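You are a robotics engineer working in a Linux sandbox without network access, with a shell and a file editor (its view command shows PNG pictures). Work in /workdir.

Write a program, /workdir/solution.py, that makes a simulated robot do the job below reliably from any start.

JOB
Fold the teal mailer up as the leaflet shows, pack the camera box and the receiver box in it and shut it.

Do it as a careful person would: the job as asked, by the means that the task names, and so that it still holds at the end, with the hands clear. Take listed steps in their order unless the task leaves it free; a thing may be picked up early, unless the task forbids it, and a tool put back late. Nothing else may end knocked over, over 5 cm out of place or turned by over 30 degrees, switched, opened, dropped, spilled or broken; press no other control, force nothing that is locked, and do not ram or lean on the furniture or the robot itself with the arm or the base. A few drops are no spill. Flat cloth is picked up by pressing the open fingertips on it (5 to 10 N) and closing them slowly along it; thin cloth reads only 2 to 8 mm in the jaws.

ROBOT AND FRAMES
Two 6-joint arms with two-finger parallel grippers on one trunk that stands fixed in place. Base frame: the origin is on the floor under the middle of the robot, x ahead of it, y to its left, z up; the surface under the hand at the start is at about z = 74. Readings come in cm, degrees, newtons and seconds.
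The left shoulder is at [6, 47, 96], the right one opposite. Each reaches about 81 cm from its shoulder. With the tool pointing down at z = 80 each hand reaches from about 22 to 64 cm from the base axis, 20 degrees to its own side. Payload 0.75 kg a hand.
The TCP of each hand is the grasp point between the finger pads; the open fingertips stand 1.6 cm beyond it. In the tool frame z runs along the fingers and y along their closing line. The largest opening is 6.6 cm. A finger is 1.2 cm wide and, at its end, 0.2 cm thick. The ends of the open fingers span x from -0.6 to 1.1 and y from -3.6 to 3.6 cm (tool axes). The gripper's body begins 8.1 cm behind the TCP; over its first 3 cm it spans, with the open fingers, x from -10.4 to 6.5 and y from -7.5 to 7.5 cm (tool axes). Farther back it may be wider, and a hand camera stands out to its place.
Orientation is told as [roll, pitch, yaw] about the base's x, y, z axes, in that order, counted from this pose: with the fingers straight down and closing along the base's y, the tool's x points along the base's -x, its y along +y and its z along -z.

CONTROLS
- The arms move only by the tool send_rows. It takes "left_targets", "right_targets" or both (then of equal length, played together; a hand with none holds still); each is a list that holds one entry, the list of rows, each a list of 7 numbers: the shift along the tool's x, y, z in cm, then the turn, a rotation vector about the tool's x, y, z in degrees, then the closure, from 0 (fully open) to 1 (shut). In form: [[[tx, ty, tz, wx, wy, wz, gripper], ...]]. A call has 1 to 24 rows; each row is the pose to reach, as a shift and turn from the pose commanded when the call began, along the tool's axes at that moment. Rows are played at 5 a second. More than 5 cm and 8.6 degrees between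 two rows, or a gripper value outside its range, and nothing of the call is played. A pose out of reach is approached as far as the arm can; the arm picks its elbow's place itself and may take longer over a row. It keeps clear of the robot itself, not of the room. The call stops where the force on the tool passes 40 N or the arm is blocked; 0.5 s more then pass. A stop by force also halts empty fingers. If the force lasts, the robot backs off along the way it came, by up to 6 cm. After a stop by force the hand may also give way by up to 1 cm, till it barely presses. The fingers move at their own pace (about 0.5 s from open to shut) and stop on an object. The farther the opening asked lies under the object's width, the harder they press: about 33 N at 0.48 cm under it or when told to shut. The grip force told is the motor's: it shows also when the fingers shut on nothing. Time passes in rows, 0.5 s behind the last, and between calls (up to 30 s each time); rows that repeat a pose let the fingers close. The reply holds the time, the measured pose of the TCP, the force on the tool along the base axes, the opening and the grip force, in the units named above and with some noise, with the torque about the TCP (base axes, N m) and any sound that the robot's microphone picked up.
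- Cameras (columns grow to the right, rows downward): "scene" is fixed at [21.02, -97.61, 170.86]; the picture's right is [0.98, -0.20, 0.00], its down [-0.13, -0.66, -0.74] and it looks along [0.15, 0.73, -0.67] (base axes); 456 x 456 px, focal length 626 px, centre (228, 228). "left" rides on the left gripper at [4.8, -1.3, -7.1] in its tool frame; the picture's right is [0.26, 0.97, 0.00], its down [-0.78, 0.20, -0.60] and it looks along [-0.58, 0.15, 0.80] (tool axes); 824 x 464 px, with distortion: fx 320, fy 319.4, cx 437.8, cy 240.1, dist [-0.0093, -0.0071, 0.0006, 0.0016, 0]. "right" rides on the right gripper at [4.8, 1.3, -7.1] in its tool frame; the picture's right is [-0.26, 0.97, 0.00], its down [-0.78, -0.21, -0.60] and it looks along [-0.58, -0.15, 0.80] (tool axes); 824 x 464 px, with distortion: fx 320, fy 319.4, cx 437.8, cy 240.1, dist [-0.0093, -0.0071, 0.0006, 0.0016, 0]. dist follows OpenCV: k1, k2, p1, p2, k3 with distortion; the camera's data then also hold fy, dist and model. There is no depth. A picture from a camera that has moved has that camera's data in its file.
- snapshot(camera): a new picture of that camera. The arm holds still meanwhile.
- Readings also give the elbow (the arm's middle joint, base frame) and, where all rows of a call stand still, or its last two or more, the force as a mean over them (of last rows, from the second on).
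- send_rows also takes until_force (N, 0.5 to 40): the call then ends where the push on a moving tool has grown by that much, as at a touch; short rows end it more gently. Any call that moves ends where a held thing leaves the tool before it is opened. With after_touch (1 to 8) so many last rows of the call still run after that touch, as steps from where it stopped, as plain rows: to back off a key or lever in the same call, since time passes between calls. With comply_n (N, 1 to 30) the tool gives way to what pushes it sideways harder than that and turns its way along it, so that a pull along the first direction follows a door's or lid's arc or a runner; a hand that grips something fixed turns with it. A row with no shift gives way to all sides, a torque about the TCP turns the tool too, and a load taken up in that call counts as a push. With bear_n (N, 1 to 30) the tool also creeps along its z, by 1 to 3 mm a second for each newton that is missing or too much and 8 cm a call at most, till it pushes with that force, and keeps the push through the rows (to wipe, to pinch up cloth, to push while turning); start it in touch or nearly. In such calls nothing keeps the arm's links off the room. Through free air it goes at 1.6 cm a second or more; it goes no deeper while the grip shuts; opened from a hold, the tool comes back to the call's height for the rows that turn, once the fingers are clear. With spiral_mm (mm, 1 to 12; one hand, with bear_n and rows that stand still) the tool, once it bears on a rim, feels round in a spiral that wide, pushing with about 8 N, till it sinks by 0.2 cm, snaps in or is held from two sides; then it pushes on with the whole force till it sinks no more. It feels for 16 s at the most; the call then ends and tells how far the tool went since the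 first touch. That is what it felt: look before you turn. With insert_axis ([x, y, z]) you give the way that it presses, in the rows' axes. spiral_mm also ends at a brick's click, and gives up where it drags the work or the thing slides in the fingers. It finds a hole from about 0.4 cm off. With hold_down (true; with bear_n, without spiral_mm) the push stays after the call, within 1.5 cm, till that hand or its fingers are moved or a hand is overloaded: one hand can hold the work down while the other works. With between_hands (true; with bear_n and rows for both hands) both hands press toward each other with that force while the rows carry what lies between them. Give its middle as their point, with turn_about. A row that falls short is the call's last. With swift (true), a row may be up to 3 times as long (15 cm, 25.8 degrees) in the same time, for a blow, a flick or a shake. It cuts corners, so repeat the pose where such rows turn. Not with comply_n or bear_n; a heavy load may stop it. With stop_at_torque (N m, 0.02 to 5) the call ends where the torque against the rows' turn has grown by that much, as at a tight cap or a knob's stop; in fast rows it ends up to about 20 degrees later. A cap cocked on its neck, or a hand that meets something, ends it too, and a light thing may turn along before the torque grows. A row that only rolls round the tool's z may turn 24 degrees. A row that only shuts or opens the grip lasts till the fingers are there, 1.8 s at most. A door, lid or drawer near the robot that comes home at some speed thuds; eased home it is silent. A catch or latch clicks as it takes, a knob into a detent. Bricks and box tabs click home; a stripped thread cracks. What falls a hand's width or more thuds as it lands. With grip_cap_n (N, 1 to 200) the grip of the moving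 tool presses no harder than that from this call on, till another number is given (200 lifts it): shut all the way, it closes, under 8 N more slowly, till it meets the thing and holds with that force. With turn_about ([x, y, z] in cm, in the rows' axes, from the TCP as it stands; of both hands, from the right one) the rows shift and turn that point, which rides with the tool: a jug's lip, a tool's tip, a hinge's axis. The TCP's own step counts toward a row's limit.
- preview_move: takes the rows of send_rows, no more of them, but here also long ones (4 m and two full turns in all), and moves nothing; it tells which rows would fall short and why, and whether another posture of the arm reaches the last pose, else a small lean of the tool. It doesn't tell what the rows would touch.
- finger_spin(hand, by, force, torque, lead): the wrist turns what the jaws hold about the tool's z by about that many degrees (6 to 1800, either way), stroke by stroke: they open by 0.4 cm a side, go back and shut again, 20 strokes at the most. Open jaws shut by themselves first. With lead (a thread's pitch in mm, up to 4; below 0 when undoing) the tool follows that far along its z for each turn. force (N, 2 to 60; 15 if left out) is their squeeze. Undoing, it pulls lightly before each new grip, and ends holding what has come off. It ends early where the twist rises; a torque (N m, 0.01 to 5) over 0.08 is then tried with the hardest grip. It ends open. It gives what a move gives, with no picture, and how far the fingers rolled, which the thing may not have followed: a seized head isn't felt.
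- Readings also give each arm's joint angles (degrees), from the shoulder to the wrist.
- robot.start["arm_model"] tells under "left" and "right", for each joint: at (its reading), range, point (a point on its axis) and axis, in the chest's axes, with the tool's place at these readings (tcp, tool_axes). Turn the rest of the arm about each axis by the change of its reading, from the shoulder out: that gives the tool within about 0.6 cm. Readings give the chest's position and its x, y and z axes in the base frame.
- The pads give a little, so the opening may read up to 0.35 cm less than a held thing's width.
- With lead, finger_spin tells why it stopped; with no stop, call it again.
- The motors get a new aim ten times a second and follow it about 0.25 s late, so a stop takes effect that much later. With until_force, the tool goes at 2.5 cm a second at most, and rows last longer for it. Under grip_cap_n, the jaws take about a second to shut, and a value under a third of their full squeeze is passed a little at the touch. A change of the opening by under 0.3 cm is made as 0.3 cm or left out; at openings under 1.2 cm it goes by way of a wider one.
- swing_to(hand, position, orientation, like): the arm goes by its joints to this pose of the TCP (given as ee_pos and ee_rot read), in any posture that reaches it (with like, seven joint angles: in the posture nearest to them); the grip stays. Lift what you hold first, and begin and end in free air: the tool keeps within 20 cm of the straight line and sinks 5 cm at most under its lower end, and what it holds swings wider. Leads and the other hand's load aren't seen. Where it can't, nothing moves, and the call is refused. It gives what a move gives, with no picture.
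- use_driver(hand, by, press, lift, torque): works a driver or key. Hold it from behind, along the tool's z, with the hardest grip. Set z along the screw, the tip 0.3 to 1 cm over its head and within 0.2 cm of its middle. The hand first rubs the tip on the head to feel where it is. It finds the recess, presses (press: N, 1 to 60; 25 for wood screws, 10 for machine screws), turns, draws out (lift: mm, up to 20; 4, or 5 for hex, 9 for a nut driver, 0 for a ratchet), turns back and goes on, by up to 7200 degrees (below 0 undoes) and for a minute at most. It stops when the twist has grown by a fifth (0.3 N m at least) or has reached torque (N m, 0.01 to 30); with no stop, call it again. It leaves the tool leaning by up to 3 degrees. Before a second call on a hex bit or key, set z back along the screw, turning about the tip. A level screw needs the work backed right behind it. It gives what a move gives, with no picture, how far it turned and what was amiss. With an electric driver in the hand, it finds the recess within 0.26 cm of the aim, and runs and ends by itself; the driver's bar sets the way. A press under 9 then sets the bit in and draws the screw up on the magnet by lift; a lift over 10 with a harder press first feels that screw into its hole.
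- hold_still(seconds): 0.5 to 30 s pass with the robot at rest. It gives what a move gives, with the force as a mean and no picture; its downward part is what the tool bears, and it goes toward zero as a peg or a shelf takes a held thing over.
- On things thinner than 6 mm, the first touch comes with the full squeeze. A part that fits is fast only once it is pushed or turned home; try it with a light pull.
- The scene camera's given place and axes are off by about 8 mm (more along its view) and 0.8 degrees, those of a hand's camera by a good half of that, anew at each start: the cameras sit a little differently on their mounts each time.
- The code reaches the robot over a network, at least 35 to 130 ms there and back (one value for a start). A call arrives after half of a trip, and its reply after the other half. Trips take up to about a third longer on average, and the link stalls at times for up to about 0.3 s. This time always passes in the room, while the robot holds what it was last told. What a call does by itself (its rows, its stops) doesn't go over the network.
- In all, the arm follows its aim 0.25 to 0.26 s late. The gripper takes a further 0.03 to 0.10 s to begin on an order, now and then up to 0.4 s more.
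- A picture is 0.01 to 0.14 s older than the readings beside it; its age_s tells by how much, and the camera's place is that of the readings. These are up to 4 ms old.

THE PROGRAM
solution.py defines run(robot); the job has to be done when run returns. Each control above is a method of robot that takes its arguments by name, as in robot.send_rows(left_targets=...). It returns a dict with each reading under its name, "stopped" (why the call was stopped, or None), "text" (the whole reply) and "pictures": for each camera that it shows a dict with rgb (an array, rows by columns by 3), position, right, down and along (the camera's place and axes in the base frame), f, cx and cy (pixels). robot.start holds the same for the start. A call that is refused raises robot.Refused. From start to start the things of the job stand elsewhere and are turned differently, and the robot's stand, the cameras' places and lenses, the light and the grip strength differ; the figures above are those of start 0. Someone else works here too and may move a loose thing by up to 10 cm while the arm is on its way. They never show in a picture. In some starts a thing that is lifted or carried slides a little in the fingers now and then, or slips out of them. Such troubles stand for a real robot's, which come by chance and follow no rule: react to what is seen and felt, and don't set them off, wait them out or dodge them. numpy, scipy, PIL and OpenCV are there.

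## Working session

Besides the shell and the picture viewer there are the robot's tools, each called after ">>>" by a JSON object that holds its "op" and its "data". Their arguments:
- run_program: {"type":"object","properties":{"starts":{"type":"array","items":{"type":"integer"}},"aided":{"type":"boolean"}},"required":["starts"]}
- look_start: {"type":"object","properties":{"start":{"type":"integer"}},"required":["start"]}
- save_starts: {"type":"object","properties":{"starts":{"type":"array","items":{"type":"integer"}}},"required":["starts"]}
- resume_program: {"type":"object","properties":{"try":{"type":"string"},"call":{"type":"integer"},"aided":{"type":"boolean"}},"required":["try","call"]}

Start 0 reads:
clock: 0.0
left_ee_pos: [34.15, 8.72, 97.29]
left_ee_rot: [0.8, 0.5, -0.2]
left_force: [-1.0, 0.3, 0.1]
left_torque: [0.05, 0.04, -0.01]
left_gripper_width: 6.6
left_finger_force: 0.0
left_joint angles: [53.7, 25.0, 0.0, 71.5, 0.0, 84.5, 53.4]
left_elbow: [16.69, 32.41, 120.72]
right_ee_pos: [34.24, -23.9, 107.44]
right_ee_rot: [-0.4, 0.7, 0.2]
right_force: [-1.4, 0.8, 0.2]
right_torque: [-0.02, 0.01, 0.02]
right_gripper_width: 6.6
right_finger_force: 0.0
right_joint angles: [39.2, 1.6, 0.0, 85.4, 0.1, 93.9, 39.1]
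right_elbow: [11.31, -42.71, 125.79]
chest position: [0.01, -0.02, 96.0]
chest axes: [[1.0, 0.0004, 0.0], [-0.0004, 1.0, 0.0], [0.0, 0.0, 1.0]]
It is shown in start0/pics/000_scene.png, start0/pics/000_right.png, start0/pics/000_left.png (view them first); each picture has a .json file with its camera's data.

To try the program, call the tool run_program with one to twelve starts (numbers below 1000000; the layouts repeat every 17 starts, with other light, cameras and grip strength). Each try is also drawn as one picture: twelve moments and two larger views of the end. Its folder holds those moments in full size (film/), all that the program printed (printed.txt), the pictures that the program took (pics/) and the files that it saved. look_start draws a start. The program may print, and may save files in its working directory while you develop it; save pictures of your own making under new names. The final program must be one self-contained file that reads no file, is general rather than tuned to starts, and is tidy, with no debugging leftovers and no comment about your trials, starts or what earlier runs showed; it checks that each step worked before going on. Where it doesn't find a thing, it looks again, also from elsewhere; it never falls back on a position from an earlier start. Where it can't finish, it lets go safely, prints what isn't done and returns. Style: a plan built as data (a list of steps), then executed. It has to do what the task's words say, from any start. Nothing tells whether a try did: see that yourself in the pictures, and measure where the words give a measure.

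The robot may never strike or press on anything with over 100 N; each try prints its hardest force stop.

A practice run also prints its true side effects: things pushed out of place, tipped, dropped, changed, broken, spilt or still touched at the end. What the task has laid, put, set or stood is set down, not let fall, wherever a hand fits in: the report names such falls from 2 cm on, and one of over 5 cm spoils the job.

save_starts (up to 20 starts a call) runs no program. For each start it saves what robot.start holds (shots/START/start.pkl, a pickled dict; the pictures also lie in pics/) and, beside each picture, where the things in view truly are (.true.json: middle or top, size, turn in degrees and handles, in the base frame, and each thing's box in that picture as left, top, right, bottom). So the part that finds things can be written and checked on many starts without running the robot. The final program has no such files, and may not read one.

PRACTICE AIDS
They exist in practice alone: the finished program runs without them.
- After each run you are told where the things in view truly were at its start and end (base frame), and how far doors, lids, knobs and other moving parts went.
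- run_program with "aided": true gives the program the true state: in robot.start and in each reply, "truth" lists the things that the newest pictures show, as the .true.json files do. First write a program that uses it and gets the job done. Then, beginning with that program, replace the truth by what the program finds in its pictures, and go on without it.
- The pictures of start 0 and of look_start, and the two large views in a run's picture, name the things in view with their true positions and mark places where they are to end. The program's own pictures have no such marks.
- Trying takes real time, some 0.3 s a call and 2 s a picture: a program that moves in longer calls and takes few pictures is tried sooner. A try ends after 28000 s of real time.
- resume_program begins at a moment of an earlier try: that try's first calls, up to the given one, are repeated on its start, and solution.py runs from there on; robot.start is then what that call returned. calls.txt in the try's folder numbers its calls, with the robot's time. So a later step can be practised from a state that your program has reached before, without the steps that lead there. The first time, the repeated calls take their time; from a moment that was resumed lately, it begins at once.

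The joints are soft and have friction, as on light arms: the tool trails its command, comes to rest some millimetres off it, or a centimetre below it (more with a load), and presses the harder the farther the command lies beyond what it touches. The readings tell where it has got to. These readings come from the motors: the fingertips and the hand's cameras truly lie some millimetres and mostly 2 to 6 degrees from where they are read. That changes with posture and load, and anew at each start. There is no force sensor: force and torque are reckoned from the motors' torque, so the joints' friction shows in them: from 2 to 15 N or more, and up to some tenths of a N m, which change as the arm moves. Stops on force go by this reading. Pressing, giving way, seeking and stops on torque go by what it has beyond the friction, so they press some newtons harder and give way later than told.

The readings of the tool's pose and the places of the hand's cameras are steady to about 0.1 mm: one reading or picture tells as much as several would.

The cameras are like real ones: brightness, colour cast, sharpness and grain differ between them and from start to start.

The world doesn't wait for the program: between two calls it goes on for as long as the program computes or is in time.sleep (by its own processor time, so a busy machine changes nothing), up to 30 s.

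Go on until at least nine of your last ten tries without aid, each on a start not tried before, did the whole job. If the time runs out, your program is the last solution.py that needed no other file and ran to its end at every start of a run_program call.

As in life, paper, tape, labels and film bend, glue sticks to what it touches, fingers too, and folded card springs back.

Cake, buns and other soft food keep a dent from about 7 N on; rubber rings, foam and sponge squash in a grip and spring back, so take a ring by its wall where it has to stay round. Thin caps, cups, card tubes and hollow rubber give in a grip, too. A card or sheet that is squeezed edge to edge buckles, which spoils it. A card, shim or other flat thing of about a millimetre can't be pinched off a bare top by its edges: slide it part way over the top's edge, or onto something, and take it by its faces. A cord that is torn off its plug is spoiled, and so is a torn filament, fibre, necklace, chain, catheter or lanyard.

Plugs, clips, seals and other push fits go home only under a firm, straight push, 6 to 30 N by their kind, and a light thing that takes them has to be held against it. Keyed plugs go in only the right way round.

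```bash
cd /workdir; ls -laR . | head -50; cat start0/pics/*.json; nproc; free -g; python3 -c "import numpy, scipy, cv2; print(numpy.__version__, scipy.__version__, cv2.__version__)"; pip list 2>/dev/null
```

```text
.:
total 16
drwxr-xr-x  4 agent agent 4096 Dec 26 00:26 .
drwxr-xr-x 22 root  root  4096 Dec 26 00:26 ..
drwxr-xr-x  2 agent agent 4096 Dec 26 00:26 pics
drwxr-xr-x  3 agent agent 4096 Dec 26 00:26 start0

./pics:
total 8
drwxr-xr-x 2 agent agent 4096 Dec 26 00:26 .
drwxr-xr-x 4 agent agent 4096 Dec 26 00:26 ..

./start0:
total 12
drwxr-xr-x 3 agent agent 4096 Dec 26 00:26 .
drwxr-xr-x 4 agent agent 4096 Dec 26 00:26 ..
drwxr-xr-x 2 agent agent 4096 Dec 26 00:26 pics

./start0/pics:
total 1244
drwxr-xr-x 2 agent agent   4096 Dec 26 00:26 .
drwxr-xr-x 3 agent agent   4096 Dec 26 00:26 ..
-rw-r--r-- 1 agent agent    272 Jan  1  1970 000_left.json
-rw-r--r-- 1 agent agent 466352 Jan  1  1970 000_left.png
-rw-r--r-- 1 agent agent    278 Jan  1  1970 000_right.json
-rw-r--r-- 1 agent agent 467969 Jan  1  1970 000_right.png
-rw-r--r-- 1 agent agent    197 Jan  1  1970 000_scene.json
-rw-r--r-- 1 agent agent 314418 Jan  1  1970 000_scene.png
{"position": [29.36, 7.41, 104.3], "right": [-0.2526, 0.9674, 0.0163], "down": [0.7821, 0.1943, 0.592], "along": [0.5695, 0.1623, -0.8058], "f": 320.0, "cx": 437.8, "cy": 240.1, "fy": 319.4, "dist": [-0.0093, -0.0071, 0.0006, 0.0016, 0], "model": "radial", "age_s": 0.048}{"position": [29.57, -22.46, 114.58], "right": [0.2528, 0.9674, -0.0106], "down": [0.7834, -0.1983, 0.5889], "along": [0.5677, -0.1572, -0.8081], "f": 320.0, "cx": 437.8, "cy": 240.1, "fy": 319.4, "dist": [-0.0093, -0.0071, 0.0006, 0.0016, 0], "model": "radial", "age_s": 0.045}{"position": [21.02, -97.61, 170.86], "right": [0.9805, -0.1965, 0.0], "down": [-0.1319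, -0.6582, -0.7412], "along": [0.1457, 0.7267, -0.6713], "f": 626.4, "cx": 228.0, "cy": 228.0, "age_s": 0.037}2
               total        used        free      shared  buff/cache   available
Mem:               3           0           3           0           0           3
Swap:              0           0           0
2.3.5 1.16.1 4.12.0
```

View /workdir/start0/pics/000_scene.png

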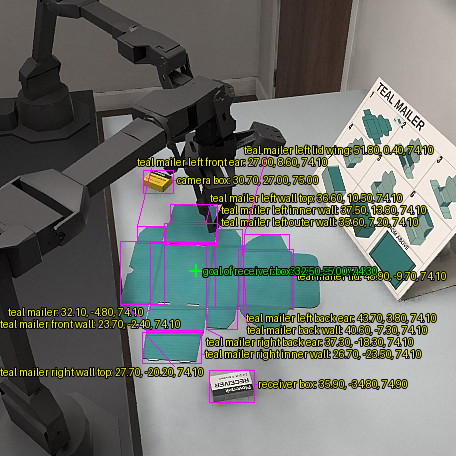

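View /workdir/start0/pics/000_right.png

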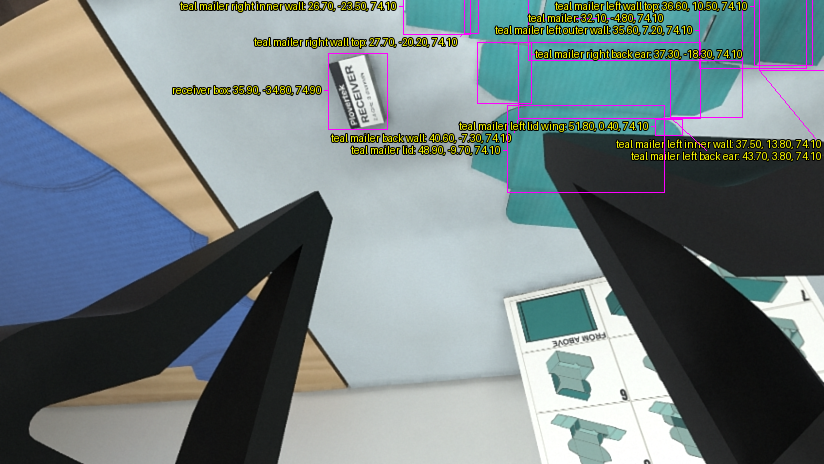

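View /workdir/start0/pics/000_left.png

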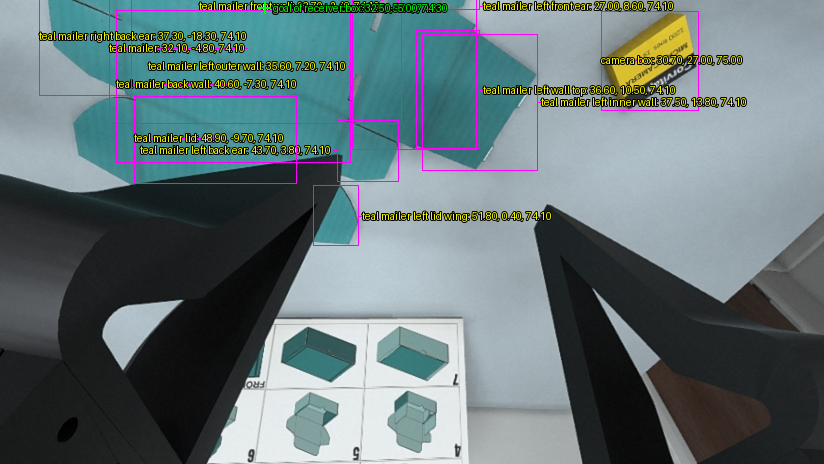

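>>> {"op": "save_starts", "data": {"starts": [0,1,2,3,4,5,6,7,8,9,10,11,12,13,14,15,16]}}

```text
shots/0: start.pkl, pics/000_scene.true.json, pics/000_right.true.json, pics/000_left.true.json
shots/1: start.pkl, pics/000_scene.true.json, pics/000_right.true.json, pics/000_left.true.json
shots/2: start.pkl, pics/000_scene.true.json, pics/000_right.true.json, pics/000_left.true.json
shots/3: start.pkl, pics/000_scene.true.json, pics/000_right.true.json, pics/000_left.true.json
shots/4: start.pkl, pics/000_scene.true.json, pics/000_right.true.json, pics/000_left.true.json
shots/5: start.pkl, pics/000_scene.true.json, pics/000_right.true.json, pics/000_left.true.json
shots/6: start.pkl, pics/000_scene.true.json, pics/000_right.true.json, pics/000_left.true.json
shots/7: start.pkl, pics/000_scene.true.json, pics/000_right.true.json, pics/000_left.true.json
shots/8: start.pkl, pics/000_scene.true.json, pics/000_right.true.json, pics/000_left.true.json
shots/9: start.pkl, pics/000_scene.true.json, pics/000_right.true.json, pics/000_left.true.json
shots/10: start.pkl, pics/000_scene.true.json, pics/000_right.true.json, pics/000_left.true.json
shots/11: start.pkl, pics/000_scene.true.json, pics/000_right.true.json, pics/000_left.true.json
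shots/12: start.pkl, pics/000_scene.true.json, pics/000_right.true.json, pics/000_left.true.json
shots/13: start.pkl, pics/000_scene.true.json, pics/000_right.true.json, pics/000_left.true.json
shots/14: start.pkl, pics/000_scene.true.json, pics/000_right.true.json, pics/000_left.true.json
shots/15: start.pkl, pics/000_scene.true.json, pics/000_right.true.json, pics/000_left.true.json
shots/16: start.pkl, pics/000_scene.true.json, pics/000_right.true.json, pics/000_left.true.json
```

```bash
cd /workdir; ls -la shots/0 shots/0/pics; cat shots/0/pics/000_scene.true.json; echo; python3 -c "
import pickle
d=pickle.load(open('shots/0/start.pkl','rb'))
for k,v in d.items():
    if k!='pictures': print(k, v)
print({k:{kk:(vv if kk!='rgb' else vv.shape) for kk,vv in v.items()} for k,v in d['pictures'].items()})
"
```

```text
shots/0:
total 2868
drwxr-xr-x  3 agent agent    4096 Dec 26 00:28 .
drwxr-xr-x 19 agent agent    4096 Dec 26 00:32 ..
drwxr-xr-x  2 agent agent    4096 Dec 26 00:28 pics
-rw-r--r--  1 agent agent 2922639 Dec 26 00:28 start.pkl

shots/0/pics:
total 1240
drwxr-xr-x 2 agent agent   4096 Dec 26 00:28 .
drwxr-xr-x 3 agent agent   4096 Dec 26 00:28 ..
-rw-r--r-- 1 agent agent    272 Jan  1  1970 000_left.json
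-rw-r--r-- 1 agent agent 465828 Jan  1  1970 000_left.png
-rw-r--r-- 1 agent agent   3243 Jan  1  1970 000_left.true.json
-rw-r--r-- 1 agent agent    278 Jan  1  1970 000_right.json
-rw-r--r-- 1 agent agent 467073 Jan  1  1970 000_right.png
-rw-r--r-- 1 agent agent   3242 Jan  1  1970 000_right.true.json
-rw-r--r-- 1 agent agent    197 Jan  1  1970 000_scene.json
-rw-r--r-- 1 agent agent 296400 Jan  1  1970 000_scene.png
-rw-r--r-- 1 agent agent   3339 Jan  1  1970 000_scene.true.json
{"time_s": 0.0, "things": [{"name": "teal mailer", "centre": [32.1, -4.8, 74.1], "size": [18.6, 11.3, 0.3], "yaw": -106.0, "tilt": 0, "foot_top_z": [74.0, 74.3], "box": [150, 242, 215, 309]}, {"name": "camera box", "centre": [30.7, 27.0, 75.0], "size": [5.8, 4.6, 2.0], "yaw": -41.0, "tilt": 0, "foot_top_z": [74.0, 76.0], "box": [143, 170, 173, 193]}, {"name": "teal mailer inside", "top": [32.5, -5.0, 74.3], "size": [14.2, 8.6], "yaw": -106.0}, {"name": "receiver box", "centre": [35.9, -34.8, 74.9], "size": [7.2, 4.2, 1.9], "yaw": 179.0, "tilt": 0, "foot_top_z": [74.0, 75.9], "box": [209, 370, 254, 402]}, {"name": "teal mailer left outer wall", "centre": [35.6, 7.2, 74.1], "moves": "turns", "axis": [0.96, -0.28, 0.0], "pivot": [34.7, 4.1, 74.1], "now": -0.0, "shut_open": [90.0, 0.0], "box": [164, 223, 217, 244]}, {"name": "teal mailer left wall top", "centre": [36.6, 10.5, 74.1], "moves": "turns", "axis": [0.96, -0.28, 0.0], "pivot": [36.5, 10.2, 74.1], "now": 0.0, "shut_open": [90.0, 0.0], "box": [169, 221, 206, 225]}, {"name": "teal mailer left inner wall", "centre": [37.5, 13.8, 74.1], "handles": [[38.2, 16.0, 74.1]], "moves": "turns", "axis": [0.96, -0.28, 0.0], "pivot": [36.7, 10.8, 74.1], "now": 0.0, "shut_open": [90.0, 0.0], "box": [170, 204, 217, 223]}, {"name": "teal mailer left front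 ear", "centre": [27.0, 8.6, 74.1], "handles": [[27.9, 10.4, 74.1]], "moves": "turns", "axis": [0.96, -0.28, 0.0], "pivot": [26.1, 6.3, 74.1], "now": -0.0, "shut_open": [90.0, 0.0], "box": [137, 226, 165, 243]}, {"name": "teal mailer left back ear", "centre": [43.7, 3.8, 74.1], "handles": [[43.8, 5.8, 74.1]], "moves": "turns", "axis": [0.96, -0.28, 0.0], "pivot": [43.2, 1.3, 74.1], "now": 0.0, "shut_open": [90.0, 0.0], "box": [216, 229, 242, 247]}, {"name": "teal mailer front wall", "centre": [23.7, -2.4, 74.1], "moves": "turns", "axis": [0.28, 0.96, 0.0], "pivot": [26.7, -3.3, 74.1], "now": 0.0, "shut_open": [90.0, 0.0], "box": [120, 241, 164, 304]}, {"name": "teal mailer back wall", "centre": [40.6, -7.3, 74.1], "moves": "turns", "axis": [-0.28, -0.96, 0.0], "pivot": [37.6, -6.4, 74.1], "now": -0.0, "shut_open": [90.0, 0.0], "box": [206, 245, 243, 309]}, {"name": "teal mailer left lid wing", "centre": [51.8, 0.4, 74.1], "handles": [[53.6, 2.3, 74.1]], "moves": "turns", "axis": [0.96, -0.28, 0.0], "pivot": [51.0, -1.8, 74.1], "now": 0.0, "shut_open": [90.0, 0.0], "box": [244, 234, 289, 251]}, {"name": "teal mailer lid", "centre": [48.9, -9.7, 74.1], "moves": "turns", "axis": [-0.28, -0.96, 0.0], "pivot": [43.6, -8.2, 74.1], "now": -0.0, "shut_open": [90.0, 0.0], "box": [238, 249, 293, 309]}, {"name": "teal mailer right back ear", "centre": [37.3, -18.3, 74.1], "handles": [[36.3, -20.1, 74.1]], "moves": "turns", "axis": [-0.96, 0.28, 0.0], "pivot": [38.2, -16.0, 74.1], "now": 0.0, "shut_open": [90.0, 0.0], "box": [206, 307, 237, 329]}, {"name": "teal mailer right inner wall", "centre": [26.7, -23.5, 74.1], "handles": [[26.1, -25.7, 74.1]], "moves": "turns", "axis": [-0.96, 0.28, 0.0], "pivot": [27.6, -20.5, 74.1], "now": 0.0, "shut_open": [90.0, 0.0], "box": [142, 332, 201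, 363]}, {"name": "teal mailer right wall top", "centre": [27.7, -20.2, 74.1], "moves": "turns", "axis": [-0.96, 0.28, 0.0], "pivot": [27.8, -19.9, 74.1], "now": 0.0, "shut_open": [90.0, 0.0], "box": [146, 330, 202, 335]}]}
stopped None
text clock: 0.0
left_ee_pos: [34.15, 8.72, 97.29]
left_ee_rot: [0.8, 0.5, -0.2]
left_force: [-1.0, 0.3, 0.1]
left_torque: [0.05, 0.04, -0.01]
left_gripper_width: 6.6
left_finger_force: 0.0
left_joint angles: [53.7, 25.0, 0.0, 71.5, 0.0, 84.5, 53.4]
left_elbow: [16.69, 32.41, 120.72]
right_ee_pos: [34.24, -23.9, 107.44]
right_ee_rot: [-0.4, 0.7, 0.2]
right_force: [-1.4, 0.8, 0.2]
right_torque: [-0.02, 0.01, 0.02]
right_gripper_width: 6.6
right_finger_force: 0.0
right_joint angles: [39.2, 1.6, 0.0, 85.4, 0.1, 93.9, 39.1]
right_elbow: [11.31, -42.71, 125.79]
chest position: [0.01, -0.02, 96.0]
chest axes: [[1.0, 0.0004, 0.0], [-0.0004, 1.0, 0.0], [0.0, 0.0, 1.0]]
clock 0.0
left_ee_pos [34.15, 8.72, 97.29]
left_ee_rot [0.8, 0.5, -0.2]
left_force [-1.0, 0.3, 0.1]
left_torque [0.05, 0.04, -0.01]
left_gripper_width 6.6
left_finger_force 0.0
left_joint angles [53.7, 25.0, 0.0, 71.5, 0.0, 84.5, 53.4]
left_elbow [16.69, 32.41, 120.72]
right_ee_pos [34.24, -23.9, 107.44]
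right_ee_rot [-0.4, 0.7, 0.2]
right_force [-1.4, 0.8, 0.2]
right_torque [-0.02, 0.01, 0.02]
right_gripper_width 6.6
right_finger_force 0.0
right_joint angles [39.2, 1.6, 0.0, 85.4, 0.1, 93.9, 39.1]
right_elbow [11.31, -42.71, 125.79]
chest position [0.01, -0.02, 96.0]
chest axes [[1.0, 0.0004, 0.0], [-0.0004, 1.0, 0.0], [0.0, 0.0, 1.0]]
arm_model {'left': {'at': [53.71, 24.98, 0.0, 71.54, -0.02, 84.49, 53.42], 'range': [[-175.0, 175.0], [-104.0, 70.0], [0.0, 0.0], [2.0, 178.0], [-175.0, 175.0], [-105.0, 126.0], [-175.0, 175.0]], 'point': [[6.0, 47.0, -4.8], [6.0, 47.0, 0.0], [6.0, 47.0, 0.0], [16.7, 32.44, 24.68], [28.46, 16.42, 22.41], [34.34, 8.41, 21.27], [34.23, 8.56, 10.8]], 'axis': [[0.0, 0.0, -1.0], [0.806, 0.5919, 0.0], [0.0, 0.0, 0.0], [0.806, 0.5919, 0.0], [-0.5881, 0.8008, 0.1136], [0.806, 0.5919, 0.0004], [0.0101, -0.0144, 0.9998]], 'slides': [False, False, False, False, False, False, False], 'tcp': [34.14, 8.7, 1.3], 'tool_axes': [[-0.9999, 0.0042, 0.0094], [0.0043, 0.9999, 0.0144], [-0.0093, 0.0144, -0.9999]]}, 'right': {'at': [39.23, 1.57, 0.0, 85.38, 0.1, 93.88, 39.06], 'range': [[-175.0, 175.0], [-104.0, 70.0], [0.0, 0.0], [2.0, 178.0], [-175.0, 175.0], [-105.0, 126.0], [-175.0, 175.0]], 'point': [[6.0, -47.0, -4.81], [6.0, -47.0, 0.0], [6.0, -47.0, 0.0], [11.25, -42.71, 29.83], [26.72, -30.08, 30.89], [34.45, -23.77, 31.42], [34.32, -23.85, 20.95]], 'axis': [[0.0, 0.0, 1.0], [-0.6325, 0.7746, 0.0], [0.0, 0.0, 0.0], [-0.6325, 0.7746, 0.0], [0.7735, 0.6316, 0.0531], [-0.6325, 0.7745, 0.0018], [-0.0124, -0.0078, -0.9999]], 'slides': [False, False, False, False, False, False, False], 'tcp': [34.21, -23.92, 11.45], 'tool_axes': [[-0.9999, -0.0022, 0.0116], [-0.0023, 1.0, -0.0077], [-0.0116, -0.0078, -0.9999]]}}
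{'scene': {'position': array([ 21.02, -97.61, 170.86]), 'right': array([ 0.9805, -0.1965,  0.    ]), 'down': array([-0.1319, -0.6582, -0.7412]), 'along': array([ 0.1457,  0.7267, -0.6713]), 'f': 626.4, 'cx': 228.0, 'cy': 228.0, 'age_s': 0.037, 'rgb': (456, 456, 3)}, 'right': {'position': array([ 29.57, -22.46, 114.58]), 'right': array([ 0.2528,  0.9674, -0.0106]), 'down': array([ 0.7834, -0.1983,  0.5889]), 'along': array([ 0.5677, -0.1572, -0.8081]), 'f': 320.0, 'cx': 437.8, 'cy': 240.1, 'fy': 319.4, 'dist': array([-0.0093, -0.0071,  0.0006,  0.0016,  0.    ]), 'model': 'radial', 'age_s': 0.045, 'rgb': (464, 824, 3)}, 'left': {'position': array([ 29.36,   7.41, 104.3 ]), 'right': array([-0.2526,  0.9674,  0.0163]), 'down': array([0.7821, 0.1943, 0.592 ]), 'along': array([ 0.5695,  0.1623, -0.8058]), 'f': 320.0, 'cx': 437.8, 'cy': 240.1, 'fy': 319.4, 'dist': array([-0.0093, -0.0071,  0.0006,  0.0016,  0.    ]), 'model': 'radial', 'age_s': 0.048, 'rgb': (464, 824, 3)}}
```

```bash
cd /workdir; python3 -c "
import json,pickle
from PIL import Image
for s in range(17):
    T={}
    for c in ['scene','left','right']:
        for t in json.load(open(f'shots/{s}/pics/000_{c}.true.json'))['things']:
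            T[t['name']]=t
    d=pickle.load(open(f'shots/{s}/start.pkl','rb'))
    print(s, d['left_ee_pos'], d['right_ee_pos'], d['chest position'], d['pictures']['scene']['position'])
    for n,t in T.items():
        if 'moves' not in t: print('   ',n, t.get('centre',t.get('top')), t['size'], t['yaw'])
im=Image.new('RGB',(456*4,456*3))
for s in range(12):
    im.paste(Image.open(f'shots/{s}/pics/000_scene.png'),(456*(s%4),456*(s//4)))
im.save('pics/scenes_a.png')
im=Image.open('shots/0/pics/000_scene.png').resize((1368,1368),Image.LANCZOS).save('pics/s0.png')
"
```

```text
0 [34.15, 8.72, 97.29] [34.24, -23.9, 107.44] [0.01, -0.02, 96.0] [ 21.02 -97.61 170.86]
    teal mailer [32.1, -4.8, 74.1] [18.6, 11.3, 0.3] -106.0
    camera box [30.7, 27.0, 75.0] [5.8, 4.6, 2.0] -41.0
    teal mailer inside [32.5, -5.0, 74.3] [14.2, 8.6] -106.0
    receiver box [35.9, -34.8, 74.9] [7.2, 4.2, 1.9] 179.0
1 [34.91, 4.61, 103.1] [34.65, -23.27, 101.48] [0.01, 0.02, 95.99] [ 16.76 -17.02 182.4 ]
    teal mailer [30.7, -8.3, 74.1] [18.6, 11.3, 0.3] -118.0
    camera box [30.3, 29.0, 75.0] [5.8, 4.6, 2.0] -140.0
    teal mailer inside [31.1, -8.5, 74.3] [14.2, 8.6] -118.0
    receiver box [34.1, -37.2, 74.9] [7.2, 4.2, 1.9] 47.0
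2 [33.49, 11.21, 104.64] [39.08, -14.52, 97.12] [-0.0, -0.01, 96.0] [  3.37 -18.72 210.18]
    teal mailer [29.5, -1.4, 74.1] [18.6, 11.3, 0.3] -60.0
    camera box [29.9, 28.6, 75.0] [5.8, 4.6, 2.0] 31.0
    teal mailer inside [29.9, -1.2, 74.3] [14.2, 8.6] -60.0
    receiver box [27.3, -28.2, 74.9] [7.2, 4.2, 1.9] 94.0
3 [34.34, 7.87, 104.1] [35.64, -21.71, 102.74] [0.01, -0.01, 95.99] [ 28.49  -4.87 184.4 ]
    teal mailer [38.7, -10.4, 74.1] [18.6, 11.3, 0.3] -121.0
    camera box [36.7, 27.9, 75.0] [5.8, 4.6, 2.0] -107.0
    teal mailer inside [39.0, -10.6, 74.3] [14.2, 8.6] -121.0
    receiver box [42.5, -36.4, 74.9] [7.2, 4.2, 1.9] 89.0
4 [40.71, 37.72, 103.28] [28.8, -1.38, 101.19] [0.01, 0.01, 96.01] [ 19.44   3.72 179.44]
    teal mailer [39.2, 18.1, 74.1] [18.6, 11.3, 0.3] -53.0
    camera box [36.1, 41.1, 75.0] [5.8, 4.6, 2.0] 19.0
    teal mailer inside [39.6, 18.3, 74.3] [14.2, 8.6] -53.0
    receiver box [38.5, -27.2, 74.9] [7.2, 4.2, 1.9] 18.0
5 [34.22, 8.32, 100.12] [34.73, -23.13, 100.75] [-0.0, -0.01, 96.02] [ 18.93 -21.5  182.97]
    teal mailer [34.5, -10.3, 74.1] [18.6, 11.3, 0.3] -119.0
    camera box [30.0, 31.8, 75.0] [5.8, 4.6, 2.0] -13.0
    teal mailer inside [34.9, -10.5, 74.3] [14.2, 8.6] -119.0
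    receiver box [31.3, -40.9, 74.9] [7.2, 4.2, 1.9] 28.0
6 [33.37, 11.38, 101.7] [32.92, -12.67, 98.8] [0.0, 0.01, 96.01] [-45.64 -72.03 220.91]
    teal mailer [33.6, 1.6, 74.1] [18.6, 11.3, 0.3] -104.0
    camera box [30.4, 32.8, 75.0] [5.8, 4.6, 2.0] 107.0
    teal mailer inside [34.0, 1.5, 74.3] [14.2, 8.6] -104.0
    receiver box [32.2, -37.0, 74.9] [7.2, 4.2, 1.9] 0.0
7 [28.39, 5.31, 106.82] [41.5, -28.54, 100.98] [0.01, 0.0, 96.01] [ 34.59 -34.51 178.48]
    teal mailer [34.8, -12.3, 74.1] [18.6, 11.3, 0.3] -89.0
    camera box [35.3, 23.6, 75.0] [5.8, 4.6, 2.0] 42.0
    teal mailer inside [35.2, -12.3, 74.3] [14.2, 8.6] -89.0
    receiver box [40.2, -41.2, 74.9] [7.2, 4.2, 1.9] 33.0
8 [28.65, 3.53, 106.74] [35.2, -22.44, 103.39] [0.01, 0.01, 96.02] [ 31.38  18.02 184.87]
    teal mailer [34.1, -9.3, 74.1] [18.6, 11.3, 0.3] -111.0
    camera box [32.3, 27.1, 75.0] [5.8, 4.6, 2.0] -23.0
    teal mailer inside [34.4, -9.4, 74.3] [14.2, 8.6] -111.0
    receiver box [33.0, -40.9, 74.9] [7.2, 4.2, 1.9] -27.0
9 [34.68, 6.0, 100.25] [36.85, -19.65, 103.14] [-0.0, 0.01, 96.01] [ 32.42 -12.15 180.8 ]
    teal mailer [38.5, -7.4, 74.1] [18.6, 11.3, 0.3] -127.0
    camera box [35.0, 30.0, 75.0] [5.8, 4.6, 2.0] 111.0
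    teal mailer inside [38.9, -7.7, 74.3] [14.2, 8.6] -127.0
    receiver box [41.2, -36.3, 74.9] [7.2, 4.2, 1.9] -154.0
10 [42.91, 40.77, 102.9] [28.54, -3.73, 104.07] [0.01, 0.0, 96.01] [ 21.99  -2.39 183.33]
    teal mailer [41.2, 12.8, 74.1] [18.6, 11.3, 0.3] -63.0
    camera box [34.0, 41.5, 75.0] [5.8, 4.6, 2.0] 169.0
    teal mailer inside [41.5, 12.9, 74.3] [14.2, 8.6] -63.0
    receiver box [36.0, -25.4, 74.9] [7.2, 4.2, 1.9] -67.0
11 [35.08, 22.59, 99.97] [34.46, -7.26, 100.24] [-0.01, -0.0, 96.0] [ 19.66   3.66 181.39]
    teal mailer [35.5, 3.8, 74.1] [18.6, 11.3, 0.3] -59.0
    camera box [33.8, 33.1, 75.0] [5.8, 4.6, 2.0] -118.0
    teal mailer inside [35.9, 4.0, 74.3] [14.2, 8.6] -59.0
    receiver box [32.0, -27.2, 74.9] [7.2, 4.2, 1.9] -146.0
12 [34.75, 5.66, 99.37] [34.7, -23.23, 103.46] [0.02, 0.01, 95.99] [ -2.61 -21.7  202.65]
    teal mailer [31.2, -6.6, 74.1] [18.6, 11.3, 0.3] -70.0
    camera box [39.5, 19.8, 75.0] [5.8, 4.6, 2.0] 120.0
    teal mailer inside [31.6, -6.5, 74.3] [14.2, 8.6] -70.0
    receiver box [31.6, -33.2, 74.9] [7.2, 4.2, 1.9] 1.0
13 [35.12, 22.66, 105.68] [28.17, -6.04, 106.88] [0.01, -0.01, 95.99] [ 22.76  -3.46 179.11]
    teal mailer [33.6, 6.8, 74.1] [18.6, 11.3, 0.3] -89.0
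    camera box [37.5, 40.2, 75.0] [5.8, 4.6, 2.0] 51.0
    teal mailer inside [34.0, 6.8, 74.3] [14.2, 8.6] -89.0
    receiver box [38.2, -22.7, 74.9] [7.2, 4.2, 1.9] 99.0
14 [36.01, 21.12, 103.91] [27.9, -7.29, 106.82] [0.01, 0.0, 95.99] [ 18.75  -1.81 182.03]
    teal mailer [31.6, 2.2, 74.1] [18.6, 11.3, 0.3] -128.0
    camera box [36.0, 37.3, 75.0] [5.8, 4.6, 2.0] 158.0
    teal mailer inside [31.9, 1.9, 74.3] [14.2, 8.6] -128.0
    receiver box [36.6, -32.0, 74.9] [7.2, 4.2, 1.9] -101.0
15 [44.99, 35.35, 101.49] [34.65, -6.24, 96.67] [-0.0, 0.01, 95.99] [ 11.22  17.84 175.16]
    teal mailer [32.2, 5.6, 74.1] [18.6, 11.3, 0.3] -97.0
    camera box [37.2, 39.4, 75.0] [5.8, 4.6, 2.0] -154.0
    teal mailer inside [32.6, 5.5, 74.3] [14.2, 8.6] -97.0
    receiver box [29.9, -22.4, 74.9] [7.2, 4.2, 1.9] -36.0
16 [45.93, 35.82, 98.58] [28.29, -5.56, 105.66] [-0.01, 0.02, 96.01] [ -5.9   33.4  204.96]
    teal mailer [29.1, 5.7, 74.1] [18.6, 11.3, 0.3] -94.0
    camera box [31.6, 38.6, 75.0] [5.8, 4.6, 2.0] -93.0
    teal mailer inside [29.5, 5.7, 74.3] [14.2, 8.6] -94.0
    receiver box [29.5, -24.1, 74.9] [7.2, 4.2, 1.9] -87.0
```

View /workdir/pics/scenes_a.png

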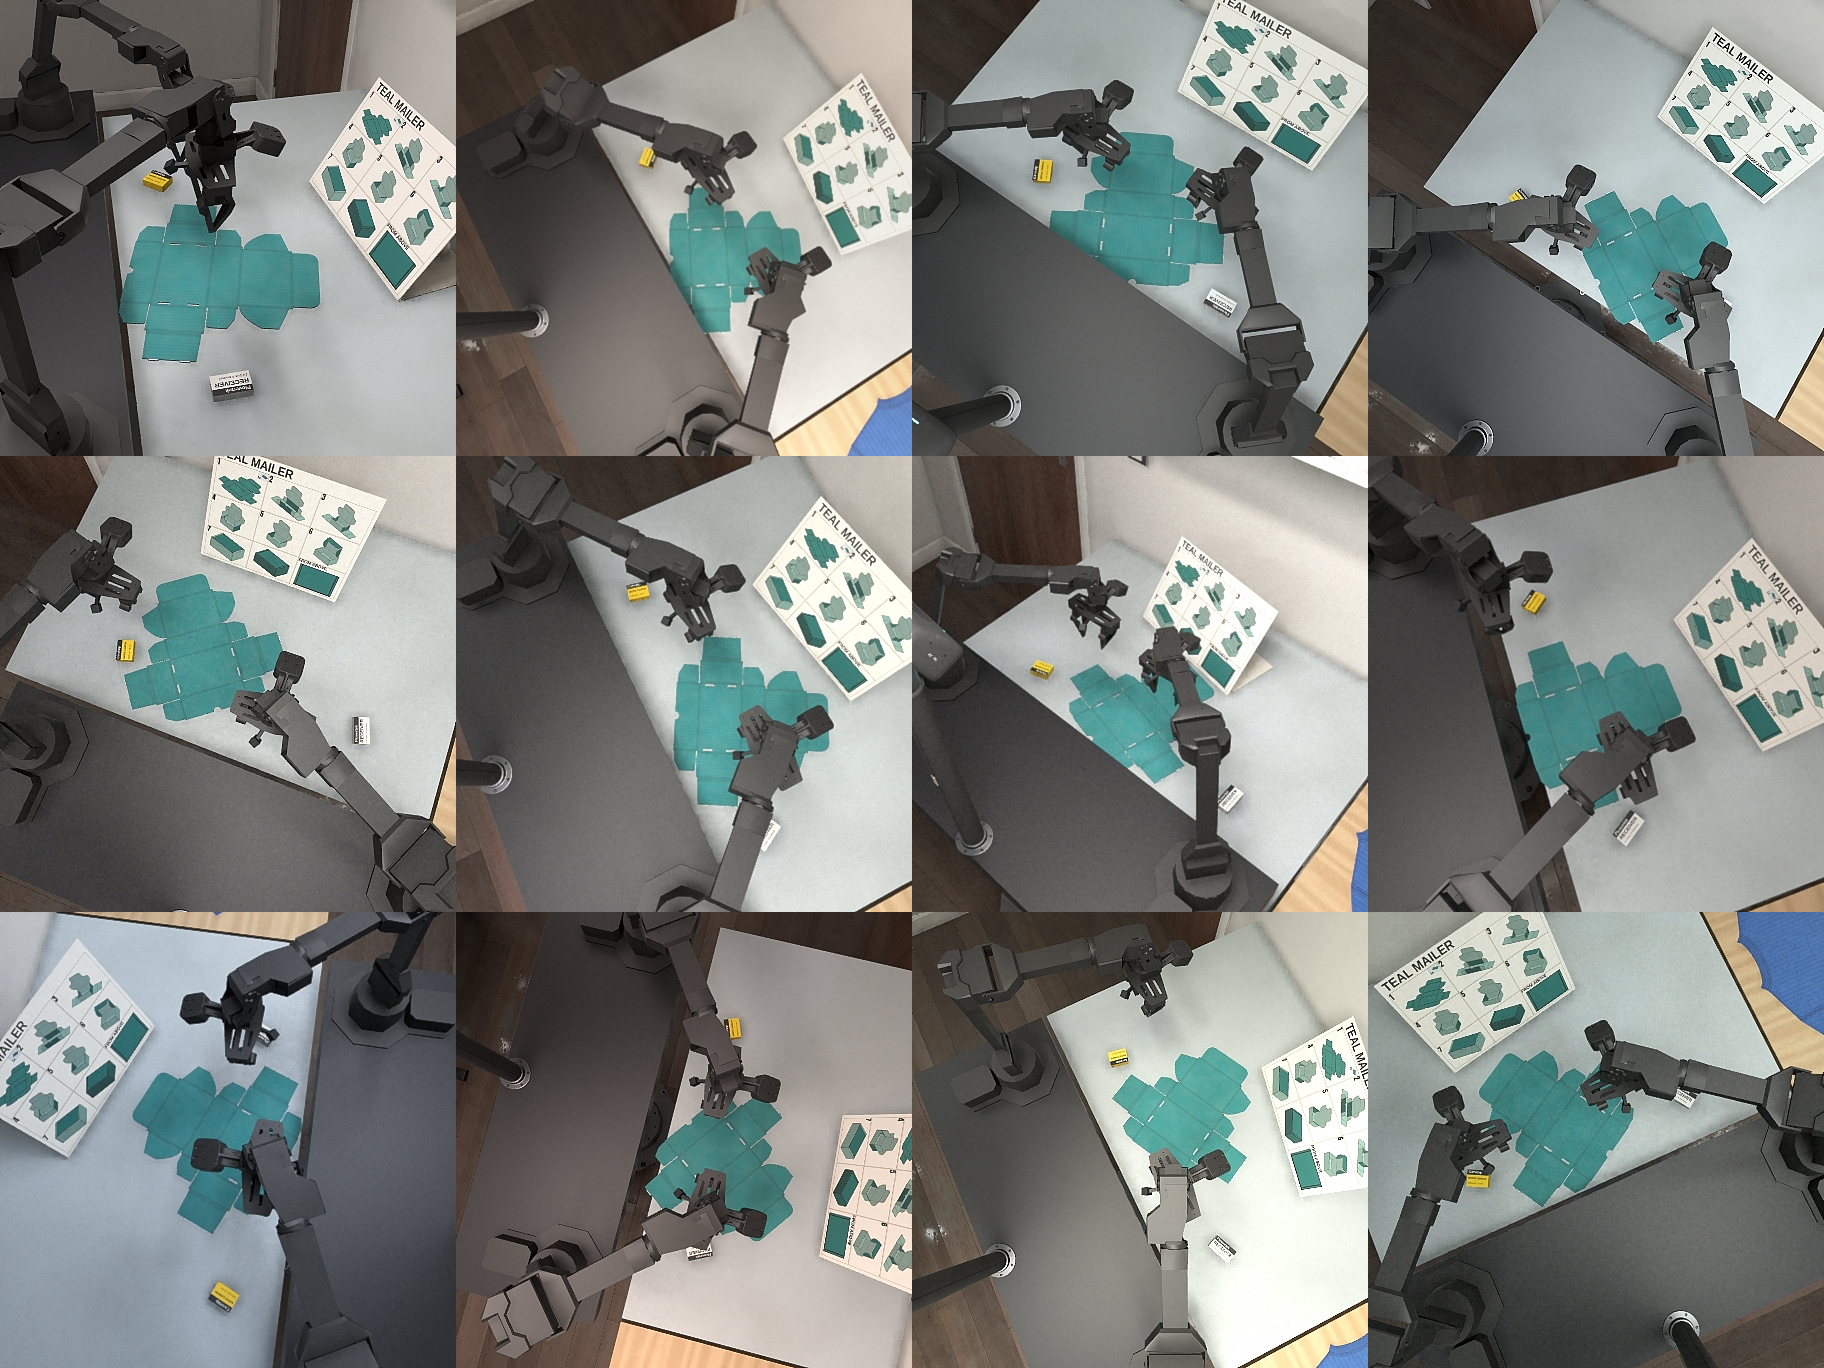

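View /workdir/pics/s0.png

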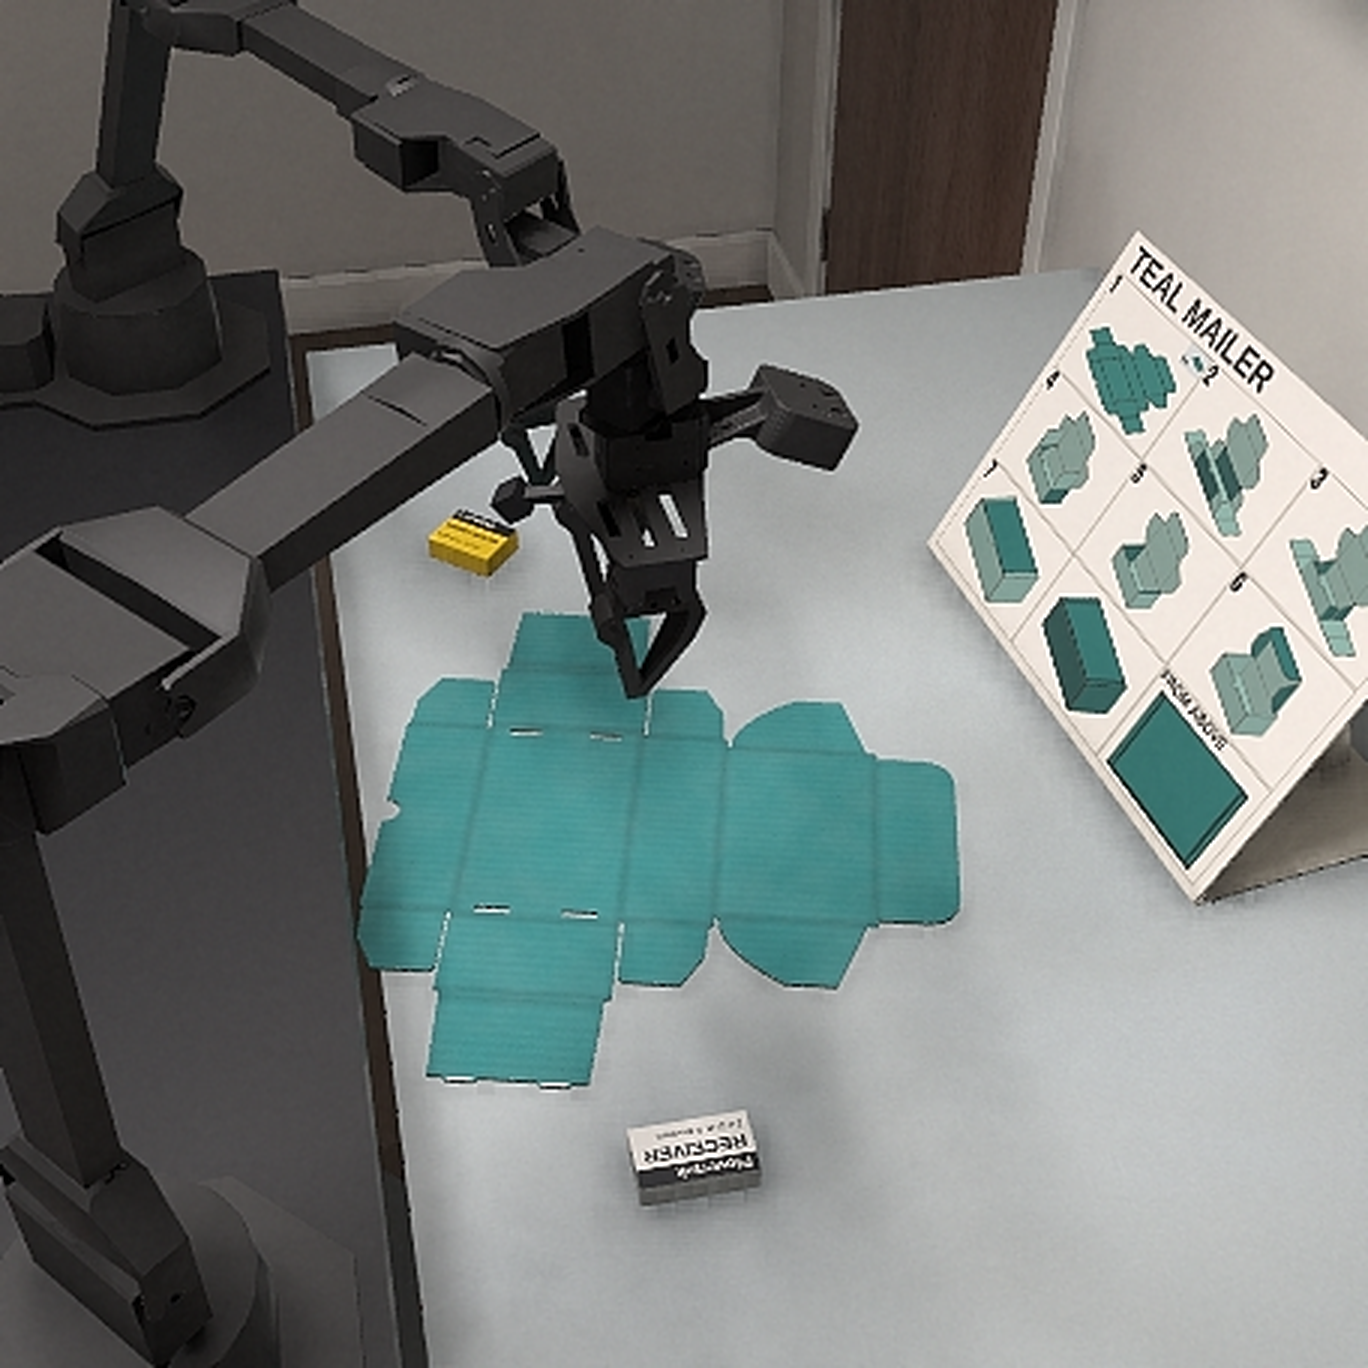

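```bash
cd /workdir; cat > geo0.py <<'E'
import json,numpy as np,collections
A=collections.defaultdict(list)
for s in range(17):
    T={}
    for c in ['scene','left','right']:
        for t in json.load(open(f'shots/{s}/pics/000_{c}.true.json'))['things']:
            T[t['name']]=t
    m=T['teal mailer']; 
    a=np.radians(m['yaw']+90); R=np.array([[np.cos(a),-np.sin(a),0],[np.sin(a),np.cos(a),0],[0,0,1]])
    c=np.array(m['centre']); c[2]=74
    for n,t in T.items():
        if 'moves' in t:
            A[n].append(np.r_[R.T@(np.array(t['centre'])-c),R.T@(np.array(t['pivot'])-c),R.T@np.array(t['axis']), R.T@(np.array(t['handles'][0])-c) if 'handles' in t else [0,0,0],t['shut_open']])
        if n=='teal mailer inside': A[n].append(R.T@(np.array(t['top'])-c))
np.set_printoptions(precision=2,suppress=True,linewidth=200)
for n,v in A.items(): print(n.ljust(32),len(v),np.mean(v,0))
E
python3 geo0.py
python3 -c "
from PIL import Image
im=Image.open('shots/4/pics/000_scene.png').crop((180,0,400,160)).resize((1320,960),Image.LANCZOS).save('pics/leaf.png')
im=Image.new('RGB',(824*2,464*4))
for i,s in enumerate([2,4,10,13]):
    im.paste(Image.open(f'shots/{s}/pics/000_left.png').rotate(180),(0,464*i))
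    im.paste(Image.open(f'shots/{s}/pics/000_right.png').rotate(180),(824,464*i))
im.save('pics/hands.png')
"
```

```text
teal mailer inside               17 [ 0.41 -0.02  0.3 ]
teal mailer left outer wall      16 [ 0.01 12.49  0.1   0.    9.32  0.1   1.   -0.    0.    0.    0.    0.   90.    0.  ]
teal mailer left wall top        16 [-0.01 15.97  0.1  -0.   15.63  0.1   1.    0.    0.    0.    0.    0.   90.    0.  ]
teal mailer left inner wall      15 [ 0.   19.39  0.1   0.   16.3   0.1   1.    0.    0.   -0.01 21.73  0.1  90.    0.  ]
teal mailer left front ear       12 [-8.67 11.49  0.1  -8.86  8.99  0.1   1.    0.    0.   -8.27 13.45  0.1  90.    0.  ]
teal mailer left back ear        11 [ 8.68 11.48  0.1   8.88  8.98  0.1   1.    0.    0.    8.26 13.42  0.1  90.    0.  ]
teal mailer front wall           14 [-8.77 -0.02  0.1  -5.65 -0.02  0.1   0.    1.    0.    0.    0.    0.   90.    0.  ]
teal mailer back wall            15 [ 8.82  0.    0.1   5.67 -0.01  0.1   0.   -1.    0.    0.    0.    0.   90.    0.  ]
teal mailer left lid wing        8 [17.49 10.49  0.1  17.29  8.16  0.1   1.   -0.    0.   18.63 12.75  0.1  90.    0.  ]
teal mailer lid                  9 [17.47 -0.    0.1  11.95 -0.03  0.1   0.   -1.    0.    0.    0.    0.   90.    0.  ]
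teal mailer right back ear       14 [  8.69 -11.49   0.1    8.9   -9.01   0.1   -1.     0.     0.     8.3  -13.46   0.1   90.     0.  ]
teal mailer right inner wall     16 [  0.   -19.43   0.1    0.02 -16.32   0.1   -1.     0.     0.     0.01 -21.75   0.1   90.     0.  ]
teal mailer right wall top       17 [  0.02 -16.     0.1    0.03 -15.65   0.1   -1.     0.     0.     0.     0.     0.    90.     0.  ]
teal mailer right lid wing       9 [ 17.5  -10.5    0.1   17.3   -8.18   0.1   -1.    -0.     0.    18.65 -12.79   0.11  90.     0.  ]
teal mailer right outer wall     16 [  0.01 -12.52   0.1    0.01  -9.35   0.1   -1.    -0.     0.     0.     0.     0.    90.     0.  ]
teal mailer right front ear      15 [ -8.64 -11.52   0.1   -8.87  -9.02   0.1   -1.     0.     0.    -8.25 -13.46   0.1   90.     0.  ]
teal mailer tuck flap            1 [25.76  0.12  0.1  22.98  0.09  0.1   0.01 -1.01  0.   27.76  0.12  0.1  90.    0.  ]
```

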